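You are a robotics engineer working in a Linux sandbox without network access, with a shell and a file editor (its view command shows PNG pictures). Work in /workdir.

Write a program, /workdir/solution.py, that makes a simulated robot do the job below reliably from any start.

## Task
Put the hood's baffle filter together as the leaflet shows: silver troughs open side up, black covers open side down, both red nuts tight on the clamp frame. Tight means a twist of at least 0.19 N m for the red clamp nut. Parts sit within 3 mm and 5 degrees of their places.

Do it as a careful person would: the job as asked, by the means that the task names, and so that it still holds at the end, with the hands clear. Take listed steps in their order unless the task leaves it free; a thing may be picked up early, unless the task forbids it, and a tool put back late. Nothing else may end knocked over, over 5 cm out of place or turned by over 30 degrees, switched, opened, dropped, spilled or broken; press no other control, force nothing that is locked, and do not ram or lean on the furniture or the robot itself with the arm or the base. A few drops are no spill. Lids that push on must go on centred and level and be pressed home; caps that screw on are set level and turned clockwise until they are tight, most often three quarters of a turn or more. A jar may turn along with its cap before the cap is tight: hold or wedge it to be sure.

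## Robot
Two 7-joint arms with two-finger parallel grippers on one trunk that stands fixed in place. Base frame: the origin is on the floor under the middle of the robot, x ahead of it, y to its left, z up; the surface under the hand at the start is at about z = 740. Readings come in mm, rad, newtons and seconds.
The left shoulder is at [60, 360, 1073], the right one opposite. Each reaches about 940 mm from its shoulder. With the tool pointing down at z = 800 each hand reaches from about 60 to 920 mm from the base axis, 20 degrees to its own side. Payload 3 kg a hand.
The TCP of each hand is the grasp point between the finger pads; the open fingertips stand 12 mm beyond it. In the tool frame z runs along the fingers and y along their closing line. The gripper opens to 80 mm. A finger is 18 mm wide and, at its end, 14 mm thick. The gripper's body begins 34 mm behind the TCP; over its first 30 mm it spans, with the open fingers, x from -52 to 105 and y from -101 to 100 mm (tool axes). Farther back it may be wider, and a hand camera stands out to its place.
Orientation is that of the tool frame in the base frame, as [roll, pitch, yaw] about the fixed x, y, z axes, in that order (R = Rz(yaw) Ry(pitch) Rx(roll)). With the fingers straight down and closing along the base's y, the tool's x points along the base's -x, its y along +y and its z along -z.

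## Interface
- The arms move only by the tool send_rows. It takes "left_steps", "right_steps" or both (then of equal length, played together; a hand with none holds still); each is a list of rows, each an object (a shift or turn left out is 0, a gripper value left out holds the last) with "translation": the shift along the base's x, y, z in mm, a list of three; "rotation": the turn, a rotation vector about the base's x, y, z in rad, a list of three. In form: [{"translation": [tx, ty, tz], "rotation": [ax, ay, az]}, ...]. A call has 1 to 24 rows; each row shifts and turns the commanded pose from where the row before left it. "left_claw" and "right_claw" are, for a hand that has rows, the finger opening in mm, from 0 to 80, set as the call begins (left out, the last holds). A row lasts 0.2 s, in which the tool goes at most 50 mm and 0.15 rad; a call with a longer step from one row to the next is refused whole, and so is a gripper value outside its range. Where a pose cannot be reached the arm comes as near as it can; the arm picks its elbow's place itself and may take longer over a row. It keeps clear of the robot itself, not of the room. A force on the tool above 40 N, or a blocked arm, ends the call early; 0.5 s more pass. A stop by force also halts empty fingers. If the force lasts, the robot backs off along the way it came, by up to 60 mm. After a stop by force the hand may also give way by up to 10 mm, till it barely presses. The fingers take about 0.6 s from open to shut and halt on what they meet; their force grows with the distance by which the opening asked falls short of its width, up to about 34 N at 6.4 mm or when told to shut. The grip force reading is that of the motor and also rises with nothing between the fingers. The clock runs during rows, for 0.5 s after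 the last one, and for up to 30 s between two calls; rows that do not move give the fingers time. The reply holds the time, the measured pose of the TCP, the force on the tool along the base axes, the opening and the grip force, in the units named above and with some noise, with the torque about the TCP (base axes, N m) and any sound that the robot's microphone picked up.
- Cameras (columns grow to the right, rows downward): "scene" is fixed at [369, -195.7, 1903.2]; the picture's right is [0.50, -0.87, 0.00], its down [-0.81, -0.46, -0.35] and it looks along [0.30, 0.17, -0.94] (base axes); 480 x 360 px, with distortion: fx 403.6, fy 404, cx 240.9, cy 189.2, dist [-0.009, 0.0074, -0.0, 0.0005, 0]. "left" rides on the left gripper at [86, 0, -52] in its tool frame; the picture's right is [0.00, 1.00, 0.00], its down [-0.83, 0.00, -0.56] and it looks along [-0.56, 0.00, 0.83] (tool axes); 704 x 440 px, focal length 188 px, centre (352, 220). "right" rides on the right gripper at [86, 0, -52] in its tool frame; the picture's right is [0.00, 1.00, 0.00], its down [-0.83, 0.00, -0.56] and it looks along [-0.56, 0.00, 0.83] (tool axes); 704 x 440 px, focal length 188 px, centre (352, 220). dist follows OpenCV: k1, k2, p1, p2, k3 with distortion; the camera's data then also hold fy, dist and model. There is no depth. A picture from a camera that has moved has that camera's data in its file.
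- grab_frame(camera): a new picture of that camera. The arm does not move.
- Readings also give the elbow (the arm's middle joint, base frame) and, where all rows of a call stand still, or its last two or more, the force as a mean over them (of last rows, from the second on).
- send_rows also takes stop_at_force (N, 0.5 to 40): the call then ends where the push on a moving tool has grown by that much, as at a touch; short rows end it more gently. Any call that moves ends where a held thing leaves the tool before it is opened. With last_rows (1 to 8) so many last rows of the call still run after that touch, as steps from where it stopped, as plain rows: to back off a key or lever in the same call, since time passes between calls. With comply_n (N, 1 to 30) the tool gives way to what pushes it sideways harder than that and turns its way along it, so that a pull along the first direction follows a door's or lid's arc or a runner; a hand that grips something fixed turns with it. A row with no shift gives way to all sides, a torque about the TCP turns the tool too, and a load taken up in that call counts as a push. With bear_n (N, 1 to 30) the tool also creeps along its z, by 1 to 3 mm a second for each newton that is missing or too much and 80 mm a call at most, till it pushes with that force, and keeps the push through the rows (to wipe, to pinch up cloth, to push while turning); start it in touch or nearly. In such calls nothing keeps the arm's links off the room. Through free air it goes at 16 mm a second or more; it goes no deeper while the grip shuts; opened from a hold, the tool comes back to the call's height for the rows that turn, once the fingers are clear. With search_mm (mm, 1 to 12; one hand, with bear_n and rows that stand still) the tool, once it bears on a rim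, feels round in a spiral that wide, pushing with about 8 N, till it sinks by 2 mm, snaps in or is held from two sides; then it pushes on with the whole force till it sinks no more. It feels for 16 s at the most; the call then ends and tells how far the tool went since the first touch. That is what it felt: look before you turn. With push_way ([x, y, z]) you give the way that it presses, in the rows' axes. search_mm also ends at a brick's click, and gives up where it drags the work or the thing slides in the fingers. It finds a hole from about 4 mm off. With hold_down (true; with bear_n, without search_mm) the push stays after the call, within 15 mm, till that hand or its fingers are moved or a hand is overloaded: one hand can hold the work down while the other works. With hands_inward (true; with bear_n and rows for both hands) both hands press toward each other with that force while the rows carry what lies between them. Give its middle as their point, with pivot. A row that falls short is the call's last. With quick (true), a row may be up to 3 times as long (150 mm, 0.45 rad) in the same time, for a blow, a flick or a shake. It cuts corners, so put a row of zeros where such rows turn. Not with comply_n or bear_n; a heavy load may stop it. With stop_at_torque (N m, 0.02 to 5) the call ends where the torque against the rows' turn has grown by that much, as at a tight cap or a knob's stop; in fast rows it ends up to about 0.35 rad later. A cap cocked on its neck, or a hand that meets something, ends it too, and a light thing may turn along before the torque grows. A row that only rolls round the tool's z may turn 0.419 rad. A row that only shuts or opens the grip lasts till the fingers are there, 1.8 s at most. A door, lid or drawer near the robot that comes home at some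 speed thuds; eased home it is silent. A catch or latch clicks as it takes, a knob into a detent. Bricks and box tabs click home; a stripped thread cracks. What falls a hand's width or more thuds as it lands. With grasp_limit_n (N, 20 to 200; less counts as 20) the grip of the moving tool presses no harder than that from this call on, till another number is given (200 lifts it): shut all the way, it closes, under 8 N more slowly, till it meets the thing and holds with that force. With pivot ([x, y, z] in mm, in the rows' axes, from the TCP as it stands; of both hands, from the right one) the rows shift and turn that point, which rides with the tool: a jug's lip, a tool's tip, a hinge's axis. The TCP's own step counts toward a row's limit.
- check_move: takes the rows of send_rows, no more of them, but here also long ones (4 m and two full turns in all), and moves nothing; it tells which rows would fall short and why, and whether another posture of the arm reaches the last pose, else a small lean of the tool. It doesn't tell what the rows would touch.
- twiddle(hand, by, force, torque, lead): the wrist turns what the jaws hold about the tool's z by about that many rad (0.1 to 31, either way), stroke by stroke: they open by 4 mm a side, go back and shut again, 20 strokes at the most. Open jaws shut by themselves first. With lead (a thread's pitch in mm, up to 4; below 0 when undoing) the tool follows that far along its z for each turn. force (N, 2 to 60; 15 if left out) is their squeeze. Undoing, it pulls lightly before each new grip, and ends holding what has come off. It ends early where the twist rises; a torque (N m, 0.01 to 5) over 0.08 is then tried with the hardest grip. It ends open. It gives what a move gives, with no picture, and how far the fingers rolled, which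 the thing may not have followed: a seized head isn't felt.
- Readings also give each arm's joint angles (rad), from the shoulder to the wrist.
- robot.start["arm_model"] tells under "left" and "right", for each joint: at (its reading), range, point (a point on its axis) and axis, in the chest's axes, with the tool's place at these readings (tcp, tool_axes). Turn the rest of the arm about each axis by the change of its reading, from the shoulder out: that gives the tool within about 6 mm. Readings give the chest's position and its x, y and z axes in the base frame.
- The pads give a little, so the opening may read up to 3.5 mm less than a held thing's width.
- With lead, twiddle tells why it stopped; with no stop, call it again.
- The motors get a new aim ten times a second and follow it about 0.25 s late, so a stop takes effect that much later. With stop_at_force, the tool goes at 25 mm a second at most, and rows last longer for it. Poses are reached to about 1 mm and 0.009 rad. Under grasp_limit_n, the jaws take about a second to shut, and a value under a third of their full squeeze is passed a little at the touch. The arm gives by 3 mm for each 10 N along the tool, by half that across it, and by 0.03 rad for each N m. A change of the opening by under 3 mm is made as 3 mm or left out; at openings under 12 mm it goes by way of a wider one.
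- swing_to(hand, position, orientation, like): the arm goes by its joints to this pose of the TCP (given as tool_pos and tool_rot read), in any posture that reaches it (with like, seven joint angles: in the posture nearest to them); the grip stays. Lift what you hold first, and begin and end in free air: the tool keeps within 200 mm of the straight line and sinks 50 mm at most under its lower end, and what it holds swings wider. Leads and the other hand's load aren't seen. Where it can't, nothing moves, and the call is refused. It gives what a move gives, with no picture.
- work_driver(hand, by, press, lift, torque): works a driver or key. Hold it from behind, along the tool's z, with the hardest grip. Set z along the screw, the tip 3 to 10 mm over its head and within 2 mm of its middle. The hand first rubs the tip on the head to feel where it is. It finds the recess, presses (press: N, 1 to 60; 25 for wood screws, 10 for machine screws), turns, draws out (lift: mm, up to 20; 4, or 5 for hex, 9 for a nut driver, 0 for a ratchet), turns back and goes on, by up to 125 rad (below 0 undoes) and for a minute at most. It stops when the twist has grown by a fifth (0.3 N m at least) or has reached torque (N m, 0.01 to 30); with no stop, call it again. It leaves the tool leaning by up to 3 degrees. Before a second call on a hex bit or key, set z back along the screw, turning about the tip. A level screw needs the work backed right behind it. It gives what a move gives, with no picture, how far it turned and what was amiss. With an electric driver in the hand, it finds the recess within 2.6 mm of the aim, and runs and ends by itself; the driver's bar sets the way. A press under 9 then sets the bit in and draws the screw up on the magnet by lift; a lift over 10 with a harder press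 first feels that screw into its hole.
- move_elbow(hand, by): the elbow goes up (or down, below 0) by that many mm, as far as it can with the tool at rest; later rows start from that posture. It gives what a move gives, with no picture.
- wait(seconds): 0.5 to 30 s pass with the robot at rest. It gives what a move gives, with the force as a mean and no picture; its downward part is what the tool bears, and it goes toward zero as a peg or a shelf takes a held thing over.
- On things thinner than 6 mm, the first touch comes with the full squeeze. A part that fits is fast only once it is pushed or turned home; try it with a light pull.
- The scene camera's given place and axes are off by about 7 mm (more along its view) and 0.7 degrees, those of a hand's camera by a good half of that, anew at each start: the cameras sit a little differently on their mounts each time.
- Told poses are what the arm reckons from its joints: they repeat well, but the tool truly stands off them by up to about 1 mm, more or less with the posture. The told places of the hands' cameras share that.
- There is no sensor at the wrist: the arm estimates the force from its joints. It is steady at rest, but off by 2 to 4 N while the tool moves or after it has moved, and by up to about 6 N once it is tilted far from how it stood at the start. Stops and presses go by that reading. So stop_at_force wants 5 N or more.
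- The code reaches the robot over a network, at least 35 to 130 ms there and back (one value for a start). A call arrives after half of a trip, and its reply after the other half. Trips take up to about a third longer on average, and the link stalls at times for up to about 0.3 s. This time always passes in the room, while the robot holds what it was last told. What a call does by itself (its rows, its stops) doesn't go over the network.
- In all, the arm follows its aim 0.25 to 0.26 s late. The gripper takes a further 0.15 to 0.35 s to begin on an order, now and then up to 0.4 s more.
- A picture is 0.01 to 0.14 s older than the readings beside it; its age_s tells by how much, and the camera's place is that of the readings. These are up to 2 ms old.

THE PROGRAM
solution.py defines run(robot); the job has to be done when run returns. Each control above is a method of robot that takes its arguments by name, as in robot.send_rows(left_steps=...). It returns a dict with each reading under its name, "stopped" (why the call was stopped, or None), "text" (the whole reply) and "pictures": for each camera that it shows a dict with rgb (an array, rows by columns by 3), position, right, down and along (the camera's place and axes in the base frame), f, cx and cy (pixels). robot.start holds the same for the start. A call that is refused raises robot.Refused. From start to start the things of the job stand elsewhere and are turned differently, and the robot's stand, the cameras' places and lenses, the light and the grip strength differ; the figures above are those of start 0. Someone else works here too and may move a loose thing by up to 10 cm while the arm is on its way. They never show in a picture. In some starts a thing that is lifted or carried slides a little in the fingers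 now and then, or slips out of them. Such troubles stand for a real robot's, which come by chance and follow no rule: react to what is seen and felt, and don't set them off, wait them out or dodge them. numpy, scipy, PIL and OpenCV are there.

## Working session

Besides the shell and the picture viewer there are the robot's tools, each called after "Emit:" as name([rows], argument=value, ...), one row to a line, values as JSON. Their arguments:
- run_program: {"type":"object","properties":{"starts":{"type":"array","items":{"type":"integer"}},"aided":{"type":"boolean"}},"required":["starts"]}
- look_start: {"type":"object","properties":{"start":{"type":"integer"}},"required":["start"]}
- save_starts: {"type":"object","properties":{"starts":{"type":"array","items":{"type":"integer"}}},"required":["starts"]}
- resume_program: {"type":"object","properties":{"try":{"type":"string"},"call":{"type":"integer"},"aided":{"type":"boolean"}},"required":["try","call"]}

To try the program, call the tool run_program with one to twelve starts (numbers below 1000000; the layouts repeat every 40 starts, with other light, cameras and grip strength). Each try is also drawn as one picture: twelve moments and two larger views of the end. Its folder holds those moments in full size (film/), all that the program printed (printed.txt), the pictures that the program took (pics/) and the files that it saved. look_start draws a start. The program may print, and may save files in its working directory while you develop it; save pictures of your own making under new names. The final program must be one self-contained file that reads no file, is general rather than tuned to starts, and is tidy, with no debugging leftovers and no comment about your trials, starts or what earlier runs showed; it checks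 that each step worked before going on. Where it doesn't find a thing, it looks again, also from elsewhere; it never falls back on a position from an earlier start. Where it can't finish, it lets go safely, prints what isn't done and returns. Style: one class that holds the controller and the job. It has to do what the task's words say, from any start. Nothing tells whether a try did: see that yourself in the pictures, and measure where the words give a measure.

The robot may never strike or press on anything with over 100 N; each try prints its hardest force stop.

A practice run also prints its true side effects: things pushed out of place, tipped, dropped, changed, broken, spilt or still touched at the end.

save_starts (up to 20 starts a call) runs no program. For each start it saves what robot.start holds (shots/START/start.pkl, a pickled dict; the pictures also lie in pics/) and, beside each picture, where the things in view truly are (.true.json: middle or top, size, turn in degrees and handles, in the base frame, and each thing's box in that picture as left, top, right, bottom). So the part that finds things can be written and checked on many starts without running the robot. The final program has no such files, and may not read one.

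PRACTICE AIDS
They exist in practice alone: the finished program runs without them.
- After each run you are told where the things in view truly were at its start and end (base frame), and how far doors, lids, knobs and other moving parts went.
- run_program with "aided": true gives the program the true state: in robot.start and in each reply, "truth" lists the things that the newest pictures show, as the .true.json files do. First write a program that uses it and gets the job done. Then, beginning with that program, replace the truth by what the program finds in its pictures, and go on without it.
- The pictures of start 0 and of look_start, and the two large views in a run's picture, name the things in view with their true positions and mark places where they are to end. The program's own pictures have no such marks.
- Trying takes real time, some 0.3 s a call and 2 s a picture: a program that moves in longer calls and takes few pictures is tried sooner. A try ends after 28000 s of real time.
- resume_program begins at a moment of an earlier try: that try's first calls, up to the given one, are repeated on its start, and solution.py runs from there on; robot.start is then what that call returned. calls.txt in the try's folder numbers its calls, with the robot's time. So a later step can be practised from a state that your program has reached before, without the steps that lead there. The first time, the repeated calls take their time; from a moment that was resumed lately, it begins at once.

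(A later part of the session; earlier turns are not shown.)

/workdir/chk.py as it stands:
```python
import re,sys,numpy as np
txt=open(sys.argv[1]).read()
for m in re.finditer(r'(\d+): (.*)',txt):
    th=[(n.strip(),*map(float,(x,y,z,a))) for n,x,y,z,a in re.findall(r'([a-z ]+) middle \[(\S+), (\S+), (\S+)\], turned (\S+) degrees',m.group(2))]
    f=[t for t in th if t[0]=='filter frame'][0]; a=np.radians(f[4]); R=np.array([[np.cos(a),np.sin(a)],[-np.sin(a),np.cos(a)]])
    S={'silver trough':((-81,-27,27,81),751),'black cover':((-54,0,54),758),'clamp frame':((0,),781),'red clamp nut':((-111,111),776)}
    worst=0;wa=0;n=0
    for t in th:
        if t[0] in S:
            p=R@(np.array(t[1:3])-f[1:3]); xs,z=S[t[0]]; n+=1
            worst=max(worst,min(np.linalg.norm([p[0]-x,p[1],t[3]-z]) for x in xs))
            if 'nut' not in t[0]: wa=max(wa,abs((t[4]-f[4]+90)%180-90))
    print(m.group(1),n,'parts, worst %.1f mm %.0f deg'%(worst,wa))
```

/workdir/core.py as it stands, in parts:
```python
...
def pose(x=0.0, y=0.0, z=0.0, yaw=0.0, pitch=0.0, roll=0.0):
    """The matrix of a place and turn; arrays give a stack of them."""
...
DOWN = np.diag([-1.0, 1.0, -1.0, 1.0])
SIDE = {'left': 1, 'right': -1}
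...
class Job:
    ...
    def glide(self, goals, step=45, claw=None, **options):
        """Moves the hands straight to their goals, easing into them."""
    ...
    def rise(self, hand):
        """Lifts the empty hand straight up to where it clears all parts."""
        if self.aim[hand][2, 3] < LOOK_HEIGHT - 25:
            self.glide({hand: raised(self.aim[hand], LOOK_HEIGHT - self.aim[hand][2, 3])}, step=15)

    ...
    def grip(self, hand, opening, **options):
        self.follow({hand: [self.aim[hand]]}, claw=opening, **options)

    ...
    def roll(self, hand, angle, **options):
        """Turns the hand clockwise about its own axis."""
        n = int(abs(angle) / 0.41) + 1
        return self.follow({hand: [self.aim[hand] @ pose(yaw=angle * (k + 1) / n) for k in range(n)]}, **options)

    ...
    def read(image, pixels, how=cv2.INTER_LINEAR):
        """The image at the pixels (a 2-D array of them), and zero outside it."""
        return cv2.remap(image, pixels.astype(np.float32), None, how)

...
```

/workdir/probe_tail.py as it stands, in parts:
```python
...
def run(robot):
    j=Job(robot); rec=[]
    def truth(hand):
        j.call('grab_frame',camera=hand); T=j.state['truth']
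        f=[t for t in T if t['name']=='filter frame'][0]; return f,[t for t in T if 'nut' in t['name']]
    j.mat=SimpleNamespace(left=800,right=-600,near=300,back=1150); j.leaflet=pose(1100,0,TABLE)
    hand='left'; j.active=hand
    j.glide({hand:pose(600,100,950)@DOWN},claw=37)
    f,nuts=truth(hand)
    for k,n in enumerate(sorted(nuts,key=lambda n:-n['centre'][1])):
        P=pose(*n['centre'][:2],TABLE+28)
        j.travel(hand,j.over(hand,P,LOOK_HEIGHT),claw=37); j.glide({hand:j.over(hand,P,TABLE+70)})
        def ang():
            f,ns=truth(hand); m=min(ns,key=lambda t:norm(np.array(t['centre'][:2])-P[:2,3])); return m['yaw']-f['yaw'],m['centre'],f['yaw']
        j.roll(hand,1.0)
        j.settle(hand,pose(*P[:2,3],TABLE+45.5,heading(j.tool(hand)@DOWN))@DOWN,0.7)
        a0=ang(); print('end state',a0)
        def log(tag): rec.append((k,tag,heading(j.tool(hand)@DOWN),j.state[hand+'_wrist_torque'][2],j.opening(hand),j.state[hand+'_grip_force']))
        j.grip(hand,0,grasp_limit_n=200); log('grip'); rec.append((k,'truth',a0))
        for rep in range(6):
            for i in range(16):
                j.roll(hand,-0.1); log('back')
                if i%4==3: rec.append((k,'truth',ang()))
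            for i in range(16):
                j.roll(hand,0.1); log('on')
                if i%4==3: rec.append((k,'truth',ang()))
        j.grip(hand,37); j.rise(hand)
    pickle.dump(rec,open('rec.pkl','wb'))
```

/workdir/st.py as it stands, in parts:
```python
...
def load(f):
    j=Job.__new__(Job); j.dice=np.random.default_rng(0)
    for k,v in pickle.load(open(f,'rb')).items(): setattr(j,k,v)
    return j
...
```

View /workdir/v/ends.png

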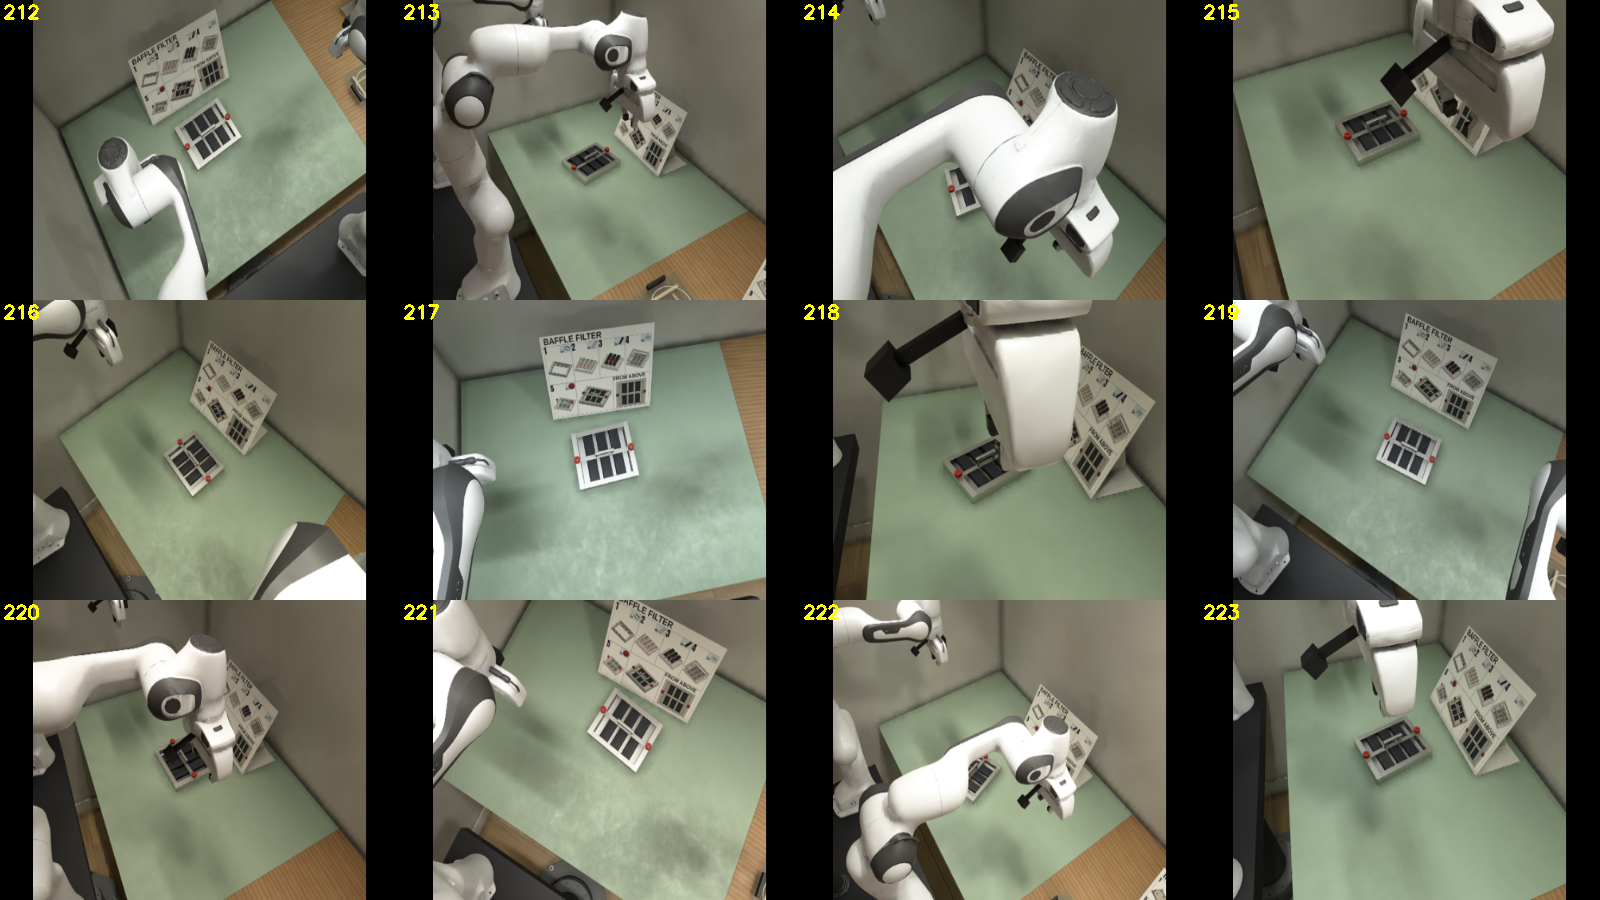

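Emit:
run_program(starts=[224,225,226,227,228,229,230,231,232,233,234,235])

```text
start 224: the program ran to its end; ended at 870 s after 643 calls; force stops 0; side effects: none; picture: runs/047_start224/film.png
truly, at the start (base frame, mm): filter frame middle [686.0, 2.0, 760.0], turned -92.0 degrees; silver trough middle [403.0, 82.0, 747.0], turned -98.0 degrees; silver trough middle [629.0, 225.0, 747.0], turned 10.0 degrees; silver trough middle [737.0, 224.0, 747.0], turned -9.0 degrees; silver trough middle [917.0, 199.0, 747.0], turned 120.0 degrees; black cover middle [595.0, 348.0, 747.0], turned -91.0 degrees; black cover middle [735.0, 471.0, 747.0], turned 74.0 degrees; black cover middle [419.0, -139.0, 747.0], turned -79.0 degrees; clamp frame middle [730.0, -279.0, 756.0], turned -86.0 degrees; red clamp nut middle [644.0, -572.0, 747.0], turned -120.0 degrees; red clamp nut middle [411.0, -211.0, 747.0], turned 47.0 degrees; baffle filter leaflet middle [957.0, -85.0, 873.0], turned -91.0 degrees
truly, at the end (base frame, mm): filter frame middle [689.0, -1.0, 760.0], turned -92.0 degrees; silver trough middle [688.0, -28.0, 751.0], turned -92.0 degrees; silver trough middle [691.0, 79.0, 751.0], turned 88.0 degrees; silver trough middle [690.0, 26.0, 751.0], turned -92.0 degrees; silver trough middle [686.0, -82.0, 751.0], turned 88.0 degrees; black cover middle [691.0, 52.0, 758.0], turned -92.0 degrees; black cover middle [689.0, -2.0, 758.0], turned 88.0 degrees; black cover middle [687.0, -55.0, 758.0], turned -92.0 degrees; clamp frame middle [690.0, -1.0, 781.0], turned 88.0 degrees; red clamp nut middle [685.0, -112.0, 776.0], turned -119.0 degrees; red clamp nut middle [693.0, 110.0, 776.0], turned 54.0 degrees
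The filter is together and both nuts are tight.

start 225: the program ran to its end; ended at 905 s after 740 calls; force stops 0; side effects: none; picture: runs/047_start225/film.png
truly, at the start (base frame, mm): filter frame middle [631.0, -11.0, 760.0], turned 7.0 degrees; silver trough middle [561.0, 174.0, 747.0], turned -95.0 degrees; silver trough middle [689.0, 490.0, 747.0], turned -39.0 degrees; silver trough middle [704.0, 208.0, 747.0], turned -1.0 degrees; silver trough middle [784.0, 207.0, 747.0], turned -15.0 degrees; black cover middle [809.0, 355.0, 747.0], turned 79.0 degrees; black cover middle [508.0, 366.0, 747.0], turned -74.0 degrees; black cover middle [415.0, -402.0, 747.0], turned 144.0 degrees; clamp frame middle [734.0, -294.0, 756.0], turned -90.0 degrees; red clamp nut middle [609.0, -509.0, 747.0], turned -122.0 degrees; red clamp nut middle [577.0, -333.0, 747.0], turned -158.0 degrees
truly, at the end (base frame, mm): filter frame middle [628.0, -13.0, 760.0], turned 7.0 degrees; silver trough middle [708.0, -3.0, 751.0], turned -173.0 degrees; silver trough middle [600.0, -16.0, 751.0], turned -173.0 degrees; silver trough middle [654.0, -9.0, 751.0], turned 7.0 degrees; silver trough middle [547.0, -22.0, 751.0], turned -173.0 degrees; black cover middle [681.0, -6.0, 758.0], turned 7.0 degrees; black cover middle [573.0, -19.0, 758.0], turned -173.0 degrees; black cover middle [627.0, -13.0, 758.0], turned -173.0 degrees; clamp frame middle [628.0, -13.0, 781.0], turned -173.0 degrees; red clamp nut middle [517.0, -26.0, 776.0], turned -111.0 degrees; red clamp nut middle [738.0, 0.0, 776.0], turned -165.0 degrees
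The filter is together and both nuts are tight.

start 226: the program ran to its end; ended at 1047 s after 794 calls; force stops 0; side effects: none; picture: runs/047_start226/film.png
truly, at the start (base frame, mm): filter frame middle [526.0, 145.0, 760.0], turned 2.0 degrees; silver trough middle [526.0, 343.0, 747.0], turned 57.0 degrees; silver trough middle [674.0, 361.0, 747.0], turned -6.0 degrees; silver trough middle [747.0, 111.0, 747.0], turned -37.0 degrees; silver trough middle [843.0, 405.0, 747.0], turned -82.0 degrees; black cover middle [772.0, 511.0, 747.0], turned -97.0 degrees; black cover middle [548.0, 569.0, 747.0], turned -18.0 degrees; black cover middle [390.0, -214.0, 747.0], turned 171.0 degrees; clamp frame middle [854.0, -244.0, 756.0], turned 169.0 degrees; red clamp nut middle [682.0, -338.0, 747.0], turned 48.0 degrees; red clamp nut middle [512.0, 5.0, 747.0], turned -144.0 degrees; baffle filter leaflet middle [953.0, 140.0, 873.0], turned -90.0 degrees
truly, at the end (base frame, mm): filter frame middle [525.0, 144.0, 760.0], turned 1.0 degrees; silver trough middle [607.0, 145.0, 751.0], turned 1.0 degrees; silver trough middle [553.0, 145.0, 751.0], turned -179.0 degrees; silver trough middle [499.0, 143.0, 751.0], turned 1.0 degrees; silver trough middle [445.0, 142.0, 751.0], turned -179.0 degrees; black cover middle [472.0, 143.0, 758.0], turned 1.0 degrees; black cover middle [525.0, 144.0, 758.0], turned -179.0 degrees; black cover middle [579.0, 145.0, 758.0], turned -179.0 degrees; clamp frame middle [525.0, 144.0, 781.0], turned -179.0 degrees; red clamp nut middle [414.0, 141.0, 776.0], turned 58.0 degrees; red clamp nut middle [636.0, 146.0, 776.0], turned 172.0 degrees
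The filter is together and both nuts are tight.

start 227: the program ran to its end; ended at 760 s after 584 calls; force stops 0; side effects: none; picture: runs/047_start227/film.png
truly, at the start (base frame, mm): filter frame middle [662.0, 84.0, 760.0], turned -96.0 degrees; silver trough middle [427.0, 390.0, 747.0], turned -169.0 degrees; silver trough middle [654.0, 319.0, 747.0], turned -2.0 degrees; silver trough middle [722.0, 321.0, 747.0], turned 1.0 degrees; silver trough middle [793.0, 312.0, 747.0], turned 4.0 degrees; black cover middle [719.0, 438.0, 747.0], turned -89.0 degrees; black cover middle [769.0, 530.0, 747.0], turned 103.0 degrees; black cover middle [496.0, -212.0, 747.0], turned 94.0 degrees; clamp frame middle [732.0, -187.0, 756.0], turned -88.0 degrees; red clamp nut middle [499.0, -51.0, 747.0], turned 99.0 degrees; red clamp nut middle [557.0, -312.0, 747.0], turned 64.0 degrees
truly, at the end (base frame, mm): filter frame middle [661.0, 84.0, 760.0], turned -97.0 degrees; silver trough middle [657.0, 57.0, 751.0], turned 83.0 degrees; silver trough middle [671.0, 164.0, 751.0], turned -97.0 degrees; silver trough middle [664.0, 110.0, 751.0], turned 83.0 degrees; silver trough middle [650.0, 3.0, 751.0], turned 83.0 degrees; black cover middle [668.0, 137.0, 758.0], turned -97.0 degrees; black cover middle [655.0, 30.0, 758.0], turned 83.0 degrees; black cover middle [662.0, 84.0, 758.0], turned 83.0 degrees; clamp frame middle [662.0, 84.0, 781.0], turned -97.0 degrees; red clamp nut middle [676.0, 194.0, 776.0], turned 101.0 degrees; red clamp nut middle [647.0, -26.0, 776.0], turned 63.0 degrees
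The filter is together and both nuts are tight.

start 228: the program ran to its end; ended at 830 s after 655 calls; force stops 0; side effects: none; picture: runs/047_start228/film.png
truly, at the start (base frame, mm): filter frame middle [513.0, 31.0, 760.0], turned 7.0 degrees; silver trough middle [627.0, 274.0, 747.0], turned 3.0 degrees; silver trough middle [530.0, 271.0, 747.0], turned 31.0 degrees; silver trough middle [768.0, 42.0, 747.0], turned -153.0 degrees; silver trough middle [752.0, 259.0, 747.0], turned 11.0 degrees; black cover middle [764.0, 395.0, 747.0], turned -91.0 degrees; black cover middle [508.0, 469.0, 747.0], turned 2.0 degrees; black cover middle [499.0, -255.0, 747.0], turned -99.0 degrees; clamp frame middle [724.0, -234.0, 756.0], turned -83.0 degrees; red clamp nut middle [560.0, -333.0, 747.0], turned -12.0 degrees; red clamp nut middle [534.0, -152.0, 747.0], turned -30.0 degrees
truly, at the end (base frame, mm): filter frame middle [514.0, 31.0, 760.0], turned 6.0 degrees; silver trough middle [487.0, 28.0, 751.0], turned 6.0 degrees; silver trough middle [540.0, 34.0, 751.0], turned 6.0 degrees; silver trough middle [595.0, 40.0, 751.0], turned -174.0 degrees; silver trough middle [434.0, 22.0, 751.0], turned 7.0 degrees; black cover middle [460.0, 26.0, 758.0], turned -174.0 degrees; black cover middle [514.0, 31.0, 758.0], turned -174.0 degrees; black cover middle [568.0, 38.0, 758.0], turned -174.0 degrees; clamp frame middle [514.0, 32.0, 781.0], turned -174.0 degrees; red clamp nut middle [404.0, 19.0, 776.0], turned 3.0 degrees; red clamp nut middle [624.0, 44.0, 776.0], turned -56.0 degrees
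The filter is together and both nuts are tight.

start 229: the program ran to its end; ended at 1184 s after 841 calls; force stops 0; side effects: none; picture: runs/047_start229/film.png
truly, at the start (base frame, mm): filter frame middle [752.0, 81.0, 760.0], turned -91.0 degrees; silver trough middle [463.0, 317.0, 747.0], turned -41.0 degrees; silver trough middle [590.0, 317.0, 747.0], turned 11.0 degrees; silver trough middle [767.0, 325.0, 747.0], turned 6.0 degrees; silver trough middle [540.0, 159.0, 747.0], turned 101.0 degrees; black cover middle [670.0, 454.0, 747.0], turned 92.0 degrees; black cover middle [676.0, 572.0, 747.0], turned -44.0 degrees; black cover middle [498.0, 8.0, 747.0], turned 178.0 degrees; clamp frame middle [710.0, -215.0, 756.0], turned -96.0 degrees; red clamp nut middle [506.0, -304.0, 747.0], turned 55.0 degrees; red clamp nut middle [569.0, -317.0, 747.0], turned 86.0 degrees
truly, at the end (base frame, mm): filter frame middle [753.0, 79.0, 760.0], turned -92.0 degrees; silver trough middle [755.0, 106.0, 751.0], turned -92.0 degrees; silver trough middle [751.0, -2.0, 751.0], turned 88.0 degrees; silver trough middle [753.0, 53.0, 751.0], turned 88.0 degrees; silver trough middle [757.0, 160.0, 751.0], turned 88.0 degrees; black cover middle [755.0, 133.0, 758.0], turned 88.0 degrees; black cover middle [754.0, 80.0, 758.0], turned -92.0 degrees; black cover middle [751.0, 26.0, 758.0], turned -92.0 degrees; clamp frame middle [753.0, 79.0, 781.0], turned -92.0 degrees; red clamp nut middle [749.0, -31.0, 776.0], turned 19.0 degrees; red clamp nut middle [758.0, 190.0, 776.0], turned 55.0 degrees
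The filter is together and both nuts are tight.

start 230: the program ran to its end; ended at 1089 s after 723 calls; force stops 0; side effects: none; picture: runs/047_start230/film.png
truly, at the start (base frame, mm): filter frame middle [647.0, 124.0, 760.0], turned -176.0 degrees; silver trough middle [490.0, 392.0, 747.0], turned -51.0 degrees; silver trough middle [650.0, 344.0, 747.0], turned 4.0 degrees; silver trough middle [727.0, 375.0, 747.0], turned 6.0 degrees; silver trough middle [803.0, 378.0, 747.0], turned 3.0 degrees; black cover middle [663.0, 532.0, 747.0], turned 77.0 degrees; black cover middle [632.0, 676.0, 747.0], turned -101.0 degrees; black cover middle [458.0, -59.0, 747.0], turned -99.0 degrees; clamp frame middle [733.0, -160.0, 756.0], turned -92.0 degrees; red clamp nut middle [620.0, -358.0, 747.0], turned 29.0 degrees; red clamp nut middle [498.0, -149.0, 747.0], turned 41.0 degrees
truly, at the end (base frame, mm): filter frame middle [634.0, 128.0, 760.0], turned -175.0 degrees; silver trough middle [715.0, 135.0, 751.0], turned -174.0 degrees; silver trough middle [661.0, 131.0, 751.0], turned 6.0 degrees; silver trough middle [607.0, 125.0, 751.0], turned 5.0 degrees; silver trough middle [553.0, 120.0, 751.0], turned -175.0 degrees; black cover middle [581.0, 124.0, 758.0], turned 5.0 degrees; black cover middle [635.0, 128.0, 758.0], turned -175.0 degrees; black cover middle [688.0, 133.0, 758.0], turned -175.0 degrees; clamp frame middle [634.0, 128.0, 781.0], turned -175.0 degrees; red clamp nut middle [524.0, 118.0, 776.0], turned 38.0 degrees; red clamp nut middle [745.0, 138.0, 776.0], turned 29.0 degrees
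The filter is together and both nuts are tight.

start 231: the program ran to its end; ended at 997 s after 790 calls; force stops 0; side effects: none; picture: runs/047_start231/film.png
truly, at the start (base frame, mm): filter frame middle [628.0, 90.0, 760.0], turned -10.0 degrees; silver trough middle [591.0, 325.0, 747.0], turned 150.0 degrees; silver trough middle [722.0, 331.0, 747.0], turned 23.0 degrees; silver trough middle [829.0, 273.0, 747.0], turned -5.0 degrees; silver trough middle [924.0, 286.0, 747.0], turned 4.0 degrees; black cover middle [684.0, 455.0, 747.0], turned 92.0 degrees; black cover middle [789.0, 541.0, 747.0], turned -72.0 degrees; black cover middle [813.0, -381.0, 747.0], turned 97.0 degrees; clamp frame middle [841.0, -200.0, 756.0], turned -94.0 degrees; red clamp nut middle [683.0, -201.0, 747.0], turned 156.0 degrees; red clamp nut middle [826.0, -449.0, 747.0], turned -118.0 degrees
truly, at the end (base frame, mm): filter frame middle [627.0, 89.0, 760.0], turned -10.0 degrees; silver trough middle [707.0, 76.0, 751.0], turned -10.0 degrees; silver trough middle [654.0, 85.0, 751.0], turned -10.0 degrees; silver trough middle [601.0, 94.0, 751.0], turned -10.0 degrees; silver trough middle [548.0, 103.0, 751.0], turned -10.0 degrees; black cover middle [680.0, 80.0, 758.0], turned -10.0 degrees; black cover middle [574.0, 99.0, 758.0], turned 170.0 degrees; black cover middle [628.0, 90.0, 758.0], turned 170.0 degrees; clamp frame middle [627.0, 89.0, 781.0], turned 170.0 degrees; red clamp nut middle [736.0, 70.0, 776.0], turned 125.0 degrees; red clamp nut middle [518.0, 109.0, 776.0], turned -117.0 degrees
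The filter is together and both nuts are tight.

start 232: the program ran to its end; ended at 1076 s after 770 calls; force stops 0; side effects: none; picture: runs/047_start232/film.png
truly, at the start (base frame, mm): filter frame middle [665.0, 30.0, 760.0], turned -81.0 degrees; silver trough middle [434.0, 165.0, 747.0], turned 82.0 degrees; silver trough middle [580.0, 261.0, 747.0], turned -10.0 degrees; silver trough middle [721.0, 276.0, 747.0], turned 3.0 degrees; silver trough middle [858.0, 322.0, 747.0], turned -71.0 degrees; black cover middle [675.0, 409.0, 747.0], turned 86.0 degrees; black cover middle [745.0, 530.0, 747.0], turned 125.0 degrees; black cover middle [462.0, 17.0, 747.0], turned 18.0 degrees; clamp frame middle [671.0, -275.0, 756.0], turned -78.0 degrees; red clamp nut middle [405.0, -222.0, 747.0], turned -142.0 degrees; red clamp nut middle [508.0, -474.0, 747.0], turned -176.0 degrees
truly, at the end (base frame, mm): filter frame middle [710.0, -71.0, 760.0], turned -85.0 degrees; silver trough middle [717.0, -151.0, 751.0], turned 95.0 degrees; silver trough middle [708.0, -45.0, 751.0], turned 95.0 degrees; silver trough middle [713.0, -97.0, 751.0], turned 95.0 degrees; silver trough middle [704.0, 9.0, 751.0], turned 95.0 degrees; black cover middle [706.0, -18.0, 758.0], turned 95.0 degrees; black cover middle [711.0, -71.0, 758.0], turned 95.0 degrees; black cover middle [716.0, -124.0, 758.0], turned -85.0 degrees; clamp frame middle [711.0, -71.0, 781.0], turned 95.0 degrees; red clamp nut middle [720.0, -182.0, 776.0], turned 107.0 degrees; red clamp nut middle [700.0, 40.0, 776.0], turned -170.0 degrees
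The filter is together and both nuts are tight.

start 233: the program ran to its end; ended at 958 s after 710 calls; force stops 0; side effects: none; picture: runs/047_start233/film.png
truly, at the start (base frame, mm): filter frame middle [689.0, -83.0, 760.0], turned -3.0 degrees; silver trough middle [420.0, 133.0, 747.0], turned -147.0 degrees; silver trough middle [614.0, 180.0, 747.0], turned 19.0 degrees; silver trough middle [707.0, 186.0, 747.0], turned 2.0 degrees; silver trough middle [802.0, 202.0, 747.0], turned 159.0 degrees; black cover middle [673.0, 361.0, 747.0], turned -91.0 degrees; black cover middle [622.0, 434.0, 747.0], turned -100.0 degrees; black cover middle [568.0, -304.0, 747.0], turned -10.0 degrees; clamp frame middle [771.0, -430.0, 756.0], turned 5.0 degrees; red clamp nut middle [424.0, -120.0, 747.0], turned -150.0 degrees; red clamp nut middle [461.0, -389.0, 747.0], turned 35.0 degrees
truly, at the end (base frame, mm): filter frame middle [659.0, -82.0, 760.0], turned -4.0 degrees; silver trough middle [687.0, -83.0, 751.0], turned 176.0 degrees; silver trough middle [740.0, -87.0, 751.0], turned -4.0 degrees; silver trough middle [633.0, -80.0, 751.0], turned -4.0 degrees; silver trough middle [579.0, -76.0, 751.0], turned -4.0 degrees; black cover middle [606.0, -78.0, 758.0], turned 176.0 degrees; black cover middle [660.0, -81.0, 758.0], turned 176.0 degrees; black cover middle [714.0, -85.0, 758.0], turned -4.0 degrees; clamp frame middle [660.0, -82.0, 781.0], turned -4.0 degrees; red clamp nut middle [770.0, -89.0, 776.0], turned 178.0 degrees; red clamp nut middle [549.0, -75.0, 776.0], turned 28.0 degrees
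The filter is together and both nuts are tight.

start 234: the program ran to its end; ended at 1209 s after 928 calls; force stops 0; side effects: none; picture: runs/047_start234/film.png
truly, at the start (base frame, mm): filter frame middle [684.0, -10.0, 760.0], turned -92.0 degrees; silver trough middle [509.0, 308.0, 747.0], turned -174.0 degrees; silver trough middle [637.0, 256.0, 747.0], turned -20.0 degrees; silver trough middle [730.0, 222.0, 747.0], turned 5.0 degrees; silver trough middle [809.0, 224.0, 747.0], turned 2.0 degrees; black cover middle [842.0, 357.0, 747.0], turned 79.0 degrees; black cover middle [656.0, 488.0, 747.0], turned 130.0 degrees; black cover middle [448.0, -24.0, 747.0], turned 14.0 degrees; clamp frame middle [716.0, -281.0, 756.0], turned -85.0 degrees; red clamp nut middle [636.0, -515.0, 747.0], turned 30.0 degrees; red clamp nut middle [700.0, -490.0, 747.0], turned -48.0 degrees; baffle filter leaflet middle [953.0, -48.0, 873.0], turned -90.0 degrees
truly, at the end (base frame, mm): filter frame middle [684.0, -8.0, 760.0], turned -93.0 degrees; silver trough middle [680.0, -88.0, 751.0], turned -93.0 degrees; silver trough middle [685.0, 19.0, 751.0], turned -93.0 degrees; silver trough middle [688.0, 73.0, 751.0], turned 87.0 degrees; silver trough middle [683.0, -35.0, 751.0], turned 87.0 degrees; black cover middle [681.0, -62.0, 758.0], turned 87.0 degrees; black cover middle [683.0, -8.0, 758.0], turned 87.0 degrees; black cover middle [687.0, 46.0, 758.0], turned -93.0 degrees; clamp frame middle [683.0, -9.0, 781.0], turned 87.0 degrees; red clamp nut middle [678.0, -119.0, 776.0], turned 29.0 degrees; red clamp nut middle [689.0, 103.0, 776.0], turned -18.0 degrees
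The filter is together and both nuts are tight.

start 235: the program ran to its end; ended at 943 s after 657 calls; force stops 0; side effects: none; picture: runs/047_start235/film.png
truly, at the start (base frame, mm): filter frame middle [682.0, 147.0, 760.0], turned 173.0 degrees; silver trough middle [506.0, 388.0, 747.0], turned -42.0 degrees; silver trough middle [640.0, 413.0, 747.0], turned -7.0 degrees; silver trough middle [707.0, 408.0, 747.0], turned 1.0 degrees; silver trough middle [798.0, 413.0, 747.0], turned -1.0 degrees; black cover middle [632.0, 559.0, 747.0], turned 90.0 degrees; black cover middle [569.0, 655.0, 747.0], turned -82.0 degrees; black cover middle [496.0, -359.0, 747.0], turned -87.0 degrees; clamp frame middle [650.0, -141.0, 756.0], turned -95.0 degrees; red clamp nut middle [798.0, -225.0, 747.0], turned -36.0 degrees; red clamp nut middle [478.0, -78.0, 747.0], turned 167.0 degrees
truly, at the end (base frame, mm): filter frame middle [638.0, 119.0, 760.0], turned 173.0 degrees; silver trough middle [719.0, 110.0, 751.0], turned 173.0 degrees; silver trough middle [664.0, 116.0, 751.0], turned 173.0 degrees; silver trough middle [611.0, 122.0, 751.0], turned 173.0 degrees; silver trough middle [557.0, 129.0, 751.0], turned 173.0 degrees; black cover middle [691.0, 112.0, 758.0], turned -7.0 degrees; black cover middle [637.0, 119.0, 758.0], turned 173.0 degrees; black cover middle [584.0, 126.0, 758.0], turned -7.0 degrees; clamp frame middle [638.0, 119.0, 781.0], turned -7.0 degrees; red clamp nut middle [527.0, 132.0, 776.0], turned -56.0 degrees; red clamp nut middle [748.0, 106.0, 776.0], turned 150.0 degrees
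The filter is together and both nuts are tight.
```

```bash
cd /workdir; cat > e047.txt <<'P'
224: filter frame middle [689.0, -1.0, 760.0], turned -92.0 degrees; silver trough middle [688.0, -28.0, 751.0], turned -92.0 degrees; silver trough middle [691.0, 79.0, 751.0], turned 88.0 degrees; silver trough middle [690.0, 26.0, 751.0], turned -92.0 degrees; silver trough middle [686.0, -82.0, 751.0], turned 88.0 degrees; black cover middle [691.0, 52.0, 758.0], turned -92.0 degrees; black cover middle [689.0, -2.0, 758.0], turned 88.0 degrees; black cover middle [687.0, -55.0, 758.0], turned -92.0 degrees; clamp frame middle [690.0, -1.0, 781.0], turned 88.0 degrees; red clamp nut middle [685.0, -112.0, 776.0], turned -119.0 degrees; red clamp nut middle [693.0, 110.0, 776.0], turned 54.0 degrees
225: filter frame middle [628.0, -13.0, 760.0], turned 7.0 degrees; silver trough middle [708.0, -3.0, 751.0], turned -173.0 degrees; silver trough middle [600.0, -16.0, 751.0], turned -173.0 degrees; silver trough middle [654.0, -9.0, 751.0], turned 7.0 degrees; silver trough middle [547.0, -22.0, 751.0], turned -173.0 degrees; black cover middle [681.0, -6.0, 758.0], turned 7.0 degrees; black cover middle [573.0, -19.0, 758.0], turned -173.0 degrees; black cover middle [627.0, -13.0, 758.0], turned -173.0 degrees; clamp frame middle [628.0, -13.0, 781.0], turned -173.0 degrees; red clamp nut middle [517.0, -26.0, 776.0], turned -111.0 degrees; red clamp nut middle [738.0, 0.0, 776.0], turned -165.0 degrees
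226: filter frame middle [525.0, 144.0, 760.0], turned 1.0 degrees; silver trough middle [607.0, 145.0, 751.0], turned 1.0 degrees; silver trough middle [553.0, 145.0, 751.0], turned -179.0 degrees; silver trough middle [499.0, 143.0, 751.0], turned 1.0 degrees; silver trough middle [445.0, 142.0, 751.0], turned -179.0 degrees; black cover middle [472.0, 143.0, 758.0], turned 1.0 degrees; black cover middle [525.0, 144.0, 758.0], turned -179.0 degrees; black cover middle [579.0, 145.0, 758.0], turned -179.0 degrees; clamp frame middle [525.0, 144.0, 781.0], turned -179.0 degrees; red clamp nut middle [414.0, 141.0, 776.0], turned 58.0 degrees; red clamp nut middle [636.0, 146.0, 776.0], turned 172.0 degrees
227: filter frame middle [661.0, 84.0, 760.0], turned -97.0 degrees; silver trough middle [657.0, 57.0, 751.0], turned 83.0 degrees; silver trough middle [671.0, 164.0, 751.0], turned -97.0 degrees; silver trough middle [664.0, 110.0, 751.0], turned 83.0 degrees; silver trough middle [650.0, 3.0, 751.0], turned 83.0 degrees; black cover middle [668.0, 137.0, 758.0], turned -97.0 degrees; black cover middle [655.0, 30.0, 758.0], turned 83.0 degrees; black cover middle [662.0, 84.0, 758.0], turned 83.0 degrees; clamp frame middle [662.0, 84.0, 781.0], turned -97.0 degrees; red clamp nut middle [676.0, 194.0, 776.0], turned 101.0 degrees; red clamp nut middle [647.0, -26.0, 776.0], turned 63.0 degrees
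228: filter frame middle [514.0, 31.0, 760.0], turned 6.0 degrees; silver trough middle [487.0, 28.0, 751.0], turned 6.0 degrees; silver trough middle [540.0, 34.0, 751.0], turned 6.0 degrees; silver trough middle [595.0, 40.0, 751.0], turned -174.0 degrees; silver trough middle [434.0, 22.0, 751.0], turned 7.0 degrees; black cover middle [460.0, 26.0, 758.0], turned -174.0 degrees; black cover middle [514.0, 31.0, 758.0], turned -174.0 degrees; black cover middle [568.0, 38.0, 758.0], turned -174.0 degrees; clamp frame middle [514.0, 32.0, 781.0], turned -174.0 degrees; red clamp nut middle [404.0, 19.0, 776.0], turned 3.0 degrees; red clamp nut middle [624.0, 44.0, 776.0], turned -56.0 degrees
229: filter frame middle [753.0, 79.0, 760.0], turned -92.0 degrees; silver trough middle [755.0, 106.0, 751.0], turned -92.0 degrees; silver trough middle [751.0, -2.0, 751.0], turned 88.0 degrees; silver trough middle [753.0, 53.0, 751.0], turned 88.0 degrees; silver trough middle [757.0, 160.0, 751.0], turned 88.0 degrees; black cover middle [755.0, 133.0, 758.0], turned 88.0 degrees; black cover middle [754.0, 80.0, 758.0], turned -92.0 degrees; black cover middle [751.0, 26.0, 758.0], turned -92.0 degrees; clamp frame middle [753.0, 79.0, 781.0], turned -92.0 degrees; red clamp nut middle [749.0, -31.0, 776.0], turned 19.0 degrees; red clamp nut middle [758.0, 190.0, 776.0], turned 55.0 degrees
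230: filter frame middle [634.0, 128.0, 760.0], turned -175.0 degrees; silver trough middle [715.0, 135.0, 751.0], turned -174.0 degrees; silver trough middle [661.0, 131.0, 751.0], turned 6.0 degrees; silver trough middle [607.0, 125.0, 751.0], turned 5.0 degrees; silver trough middle [553.0, 120.0, 751.0], turned -175.0 degrees; black cover middle [581.0, 124.0, 758.0], turned 5.0 degrees; black cover middle [635.0, 128.0, 758.0], turned -175.0 degrees; black cover middle [688.0, 133.0, 758.0], turned -175.0 degrees; clamp frame middle [634.0, 128.0, 781.0], turned -175.0 degrees; red clamp nut middle [524.0, 118.0, 776.0], turned 38.0 degrees; red clamp nut middle [745.0, 138.0, 776.0], turned 29.0 degrees
231: filter frame middle [627.0, 89.0, 760.0], turned -10.0 degrees; silver trough middle [707.0, 76.0, 751.0], turned -10.0 degrees; silver trough middle [654.0, 85.0, 751.0], turned -10.0 degrees; silver trough middle [601.0, 94.0, 751.0], turned -10.0 degrees; silver trough middle [548.0, 103.0, 751.0], turned -10.0 degrees; black cover middle [680.0, 80.0, 758.0], turned -10.0 degrees; black cover middle [574.0, 99.0, 758.0], turned 170.0 degrees; black cover middle [628.0, 90.0, 758.0], turned 170.0 degrees; clamp frame middle [627.0, 89.0, 781.0], turned 170.0 degrees; red clamp nut middle [736.0, 70.0, 776.0], turned 125.0 degrees; red clamp nut middle [518.0, 109.0, 776.0], turned -117.0 degrees
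232: filter frame middle [710.0, -71.0, 760.0], turned -85.0 degrees; silver trough middle [717.0, -151.0, 751.0], turned 95.0 degrees; silver trough middle [708.0, -45.0, 751.0], turned 95.0 degrees; silver trough middle [713.0, -97.0, 751.0], turned 95.0 degrees; silver trough middle [704.0, 9.0, 751.0], turned 95.0 degrees; black cover middle [706.0, -18.0, 758.0], turned 95.0 degrees; black cover middle [711.0, -71.0, 758.0], turned 95.0 degrees; black cover middle [716.0, -124.0, 758.0], turned -85.0 degrees; clamp frame middle [711.0, -71.0, 781.0], turned 95.0 degrees; red clamp nut middle [720.0, -182.0, 776.0], turned 107.0 degrees; red clamp nut middle [700.0, 40.0, 776.0], turned -170.0 degrees
233: filter frame middle [659.0, -82.0, 760.0], turned -4.0 degrees; silver trough middle [687.0, -83.0, 751.0], turned 176.0 degrees; silver trough middle [740.0, -87.0, 751.0], turned -4.0 degrees; silver trough middle [633.0, -80.0, 751.0], turned -4.0 degrees; silver trough middle [579.0, -76.0, 751.0], turned -4.0 degrees; black cover middle [606.0, -78.0, 758.0], turned 176.0 degrees; black cover middle [660.0, -81.0, 758.0], turned 176.0 degrees; black cover middle [714.0, -85.0, 758.0], turned -4.0 degrees; clamp frame middle [660.0, -82.0, 781.0], turned -4.0 degrees; red clamp nut middle [770.0, -89.0, 776.0], turned 178.0 degrees; red clamp nut middle [549.0, -75.0, 776.0], turned 28.0 degrees
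234: filter frame middle [684.0, -8.0, 760.0], turned -93.0 degrees; silver trough middle [680.0, -88.0, 751.0], turned -93.0 degrees; silver trough middle [685.0, 19.0, 751.0], turned -93.0 degrees; silver trough middle [688.0, 73.0, 751.0], turned 87.0 degrees; silver trough middle [683.0, -35.0, 751.0], turned 87.0 degrees; black cover middle [681.0, -62.0, 758.0], turned 87.0 degrees; black cover middle [683.0, -8.0, 758.0], turned 87.0 degrees; black cover middle [687.0, 46.0, 758.0], turned -93.0 degrees; clamp frame middle [683.0, -9.0, 781.0], turned 87.0 degrees; red clamp nut middle [678.0, -119.0, 776.0], turned 29.0 degrees; red clamp nut middle [689.0, 103.0, 776.0], turned -18.0 degrees
235: filter frame middle [638.0, 119.0, 760.0], turned 173.0 degrees; silver trough middle [719.0, 110.0, 751.0], turned 173.0 degrees; silver trough middle [664.0, 116.0, 751.0], turned 173.0 degrees; silver trough middle [611.0, 122.0, 751.0], turned 173.0 degrees; silver trough middle [557.0, 129.0, 751.0], turned 173.0 degrees; black cover middle [691.0, 112.0, 758.0], turned -7.0 degrees; black cover middle [637.0, 119.0, 758.0], turned 173.0 degrees; black cover middle [584.0, 126.0, 758.0], turned -7.0 degrees; clamp frame middle [638.0, 119.0, 781.0], turned -7.0 degrees; red clamp nut middle [527.0, 132.0, 776.0], turned -56.0 degrees; red clamp nut middle [748.0, 106.0, 776.0], turned 150.0 degrees
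P
python chk.py e047.txt; for d in runs/047*; do echo $d slips $(grep -c wait $d/calls.txt) $(grep wait $d/calls.txt | awk '{print $2}') last $(tail -1 $d/calls.txt); done
python - <<'P'
s=open('probe_tail.py').read()
s=s.replace("""        j.grip(hand,37); j.rise(hand)""","""        for i in range(12): j.roll(hand,0.1); log('more')
        rec.append((k,'truth',ang()))
        j.grip(hand,37); j.rise(hand)""").replace("j.roll(hand,1.0)","j.roll(hand,0.6)")
s=s.replace("    hand='left'; j.active=hand\n    j.glide({hand:pose(600,100,950)@DOWN},claw=37)","    hand=HAND; j.active=hand\n    j.glide({hand:pose(600,100*SIDE[hand],950)@DOWN},claw=37)")
open('probe_tail.py','w').write(s)
P
(cat core.py probe_tail.py; echo "HAND='left'") > solution.py
```

```text
224 10 parts, worst 1.3 mm 0 deg
225 10 parts, worst 1.5 mm 0 deg
226 10 parts, worst 1.1 mm 0 deg
227 10 parts, worst 1.5 mm 0 deg
228 10 parts, worst 1.5 mm 1 deg
229 10 parts, worst 1.4 mm 0 deg
230 10 parts, worst 1.1 mm 1 deg
231 10 parts, worst 1.4 mm 0 deg
232 10 parts, worst 1.5 mm 0 deg
233 10 parts, worst 1.4 mm 0 deg
234 10 parts, worst 1.4 mm 0 deg
235 10 parts, worst 1.1 mm 0 deg
runs/047_start224 slips 0 last 643 869.8 s send_rows
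runs/047_start225 slips 0 last 740 904.9 s send_rows
runs/047_start226 slips 0 last 794 1047.1 s send_rows
runs/047_start227 slips 0 last 584 759.6 s send_rows
runs/047_start228 slips 0 last 655 829.8 s send_rows
runs/047_start229 slips 3 127.5 198.4 474.5 last 841 1183.8 s send_rows
runs/047_start230 slips 0 last 723 1088.5 s send_rows
runs/047_start231 slips 0 last 790 996.9 s send_rows
runs/047_start232 slips 4 318.4 355.5 397.3 529.7 last 770 1075.6 s send_rows
runs/047_start233 slips 0 last 710 958.4 s send_rows
runs/047_start234 slips 1 600.7 last 928 1208.9 s send_rows
runs/047_start235 slips 0 last 657 943.2 s send_rows
```

View /workdir/runs/047_start232/film.png

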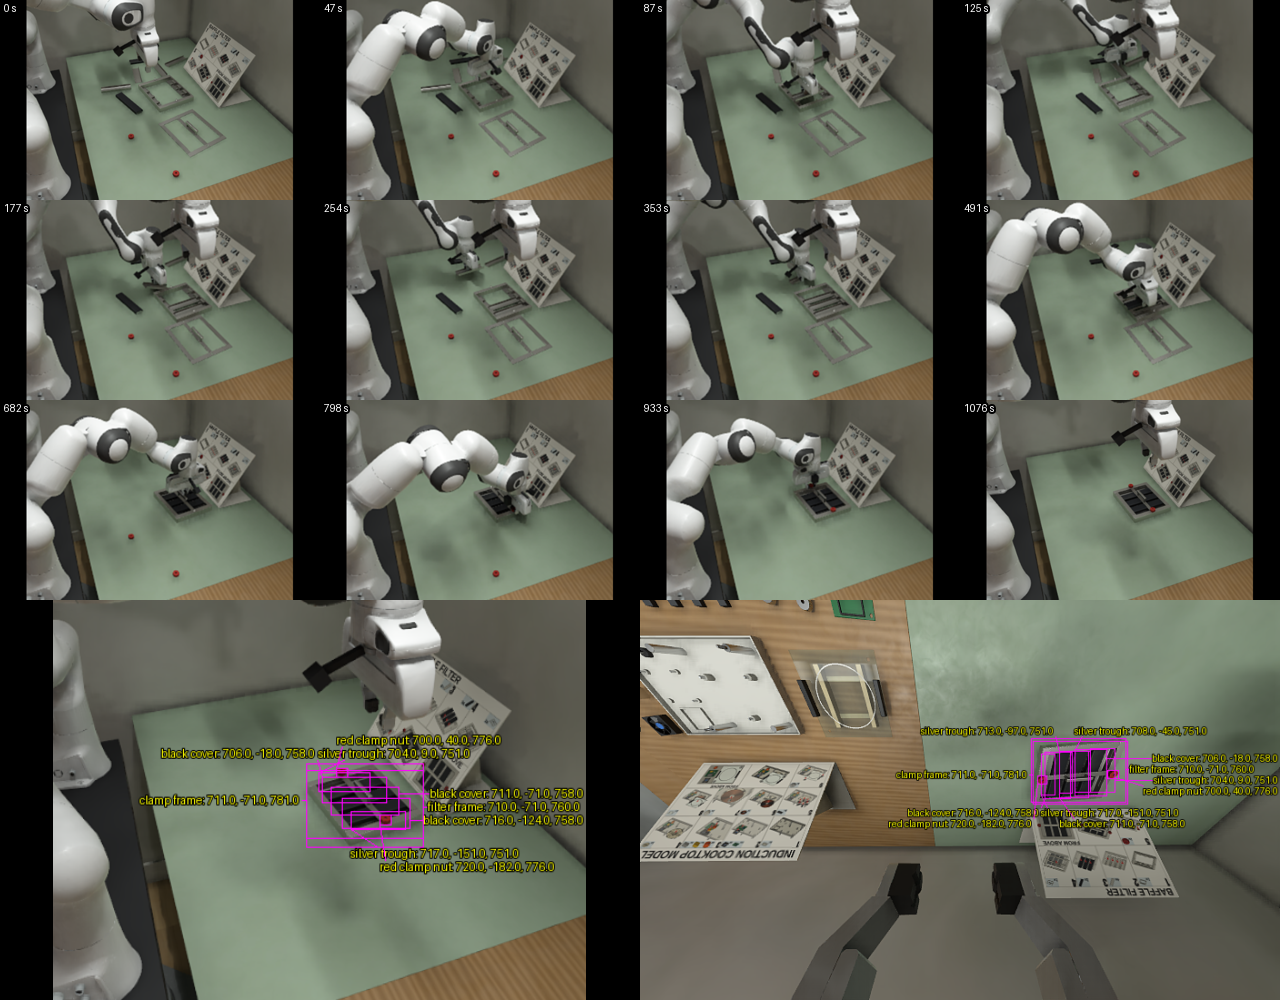

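```bash
cd /workdir; awk '$2>110 && $2<200 {printf "%s@%s%s ",$1,$2,substr($4,1,1)}' runs/047_start232/calls.txt; echo; python - <<'P'
import glob,cv2,numpy as np,json
fs=sorted(glob.glob('runs/047_start232/pics/*.png'))
fs=[f for f in fs if 75<=int(f.split('/')[-1][:3])<=175][:30]
ims=[]
for f in fs:
    j=json.load(open(f[:-3]+'json'))
    im=cv2.resize(cv2.imread(f),(320,200)); cv2.putText(im,f.split('/')[-1][:-4]+' %d %d %d'%tuple(j['position']),(3,14),0,.5,(0,255,255),1); ims.append(im)
while len(ims)%5: ims.append(ims[0]*0)
cv2.imwrite('v/s232.png',np.vstack([np.hstack(ims[i:i+5]) for i in range(0,len(ims),5)]))
P
```

```text
72@111.0s 73@112.3s 74@114.3s 75@115.7s 76@118.1s 77@121.6s 78@121.7g 79@123.2s 80@123.3g 81@124.7s 82@126.3s 83@127.5s 84@129.2s 85@129.3g 86@134.2s 87@134.3g 88@136.1s 89@137.4s 90@138.6s 91@139.8s 92@139.8g 93@141.4s 94@141.4g 95@143.0s 96@143.1g 97@144.5s 98@146.8s 99@148.3s 100@149.4s 101@150.6s 102@152.2s 103@154.2s 104@155.6s 105@157.9s 106@162.0s 107@162.1g 108@163.6s 109@163.7g 110@165.1s 111@166.9s 112@167.8s 113@169.6s 114@169.7g 115@175.2s 116@175.2g 117@176.8s 118@179.3s 119@180.9s 120@181.9s 121@183.0s 122@184.2s 123@186.6s 124@189.6s 125@192.2s 126@192.3g 127@192.5g 128@197.0s 129@198.2s 130@198.3g 131@199.6s 132@199.6g 
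```

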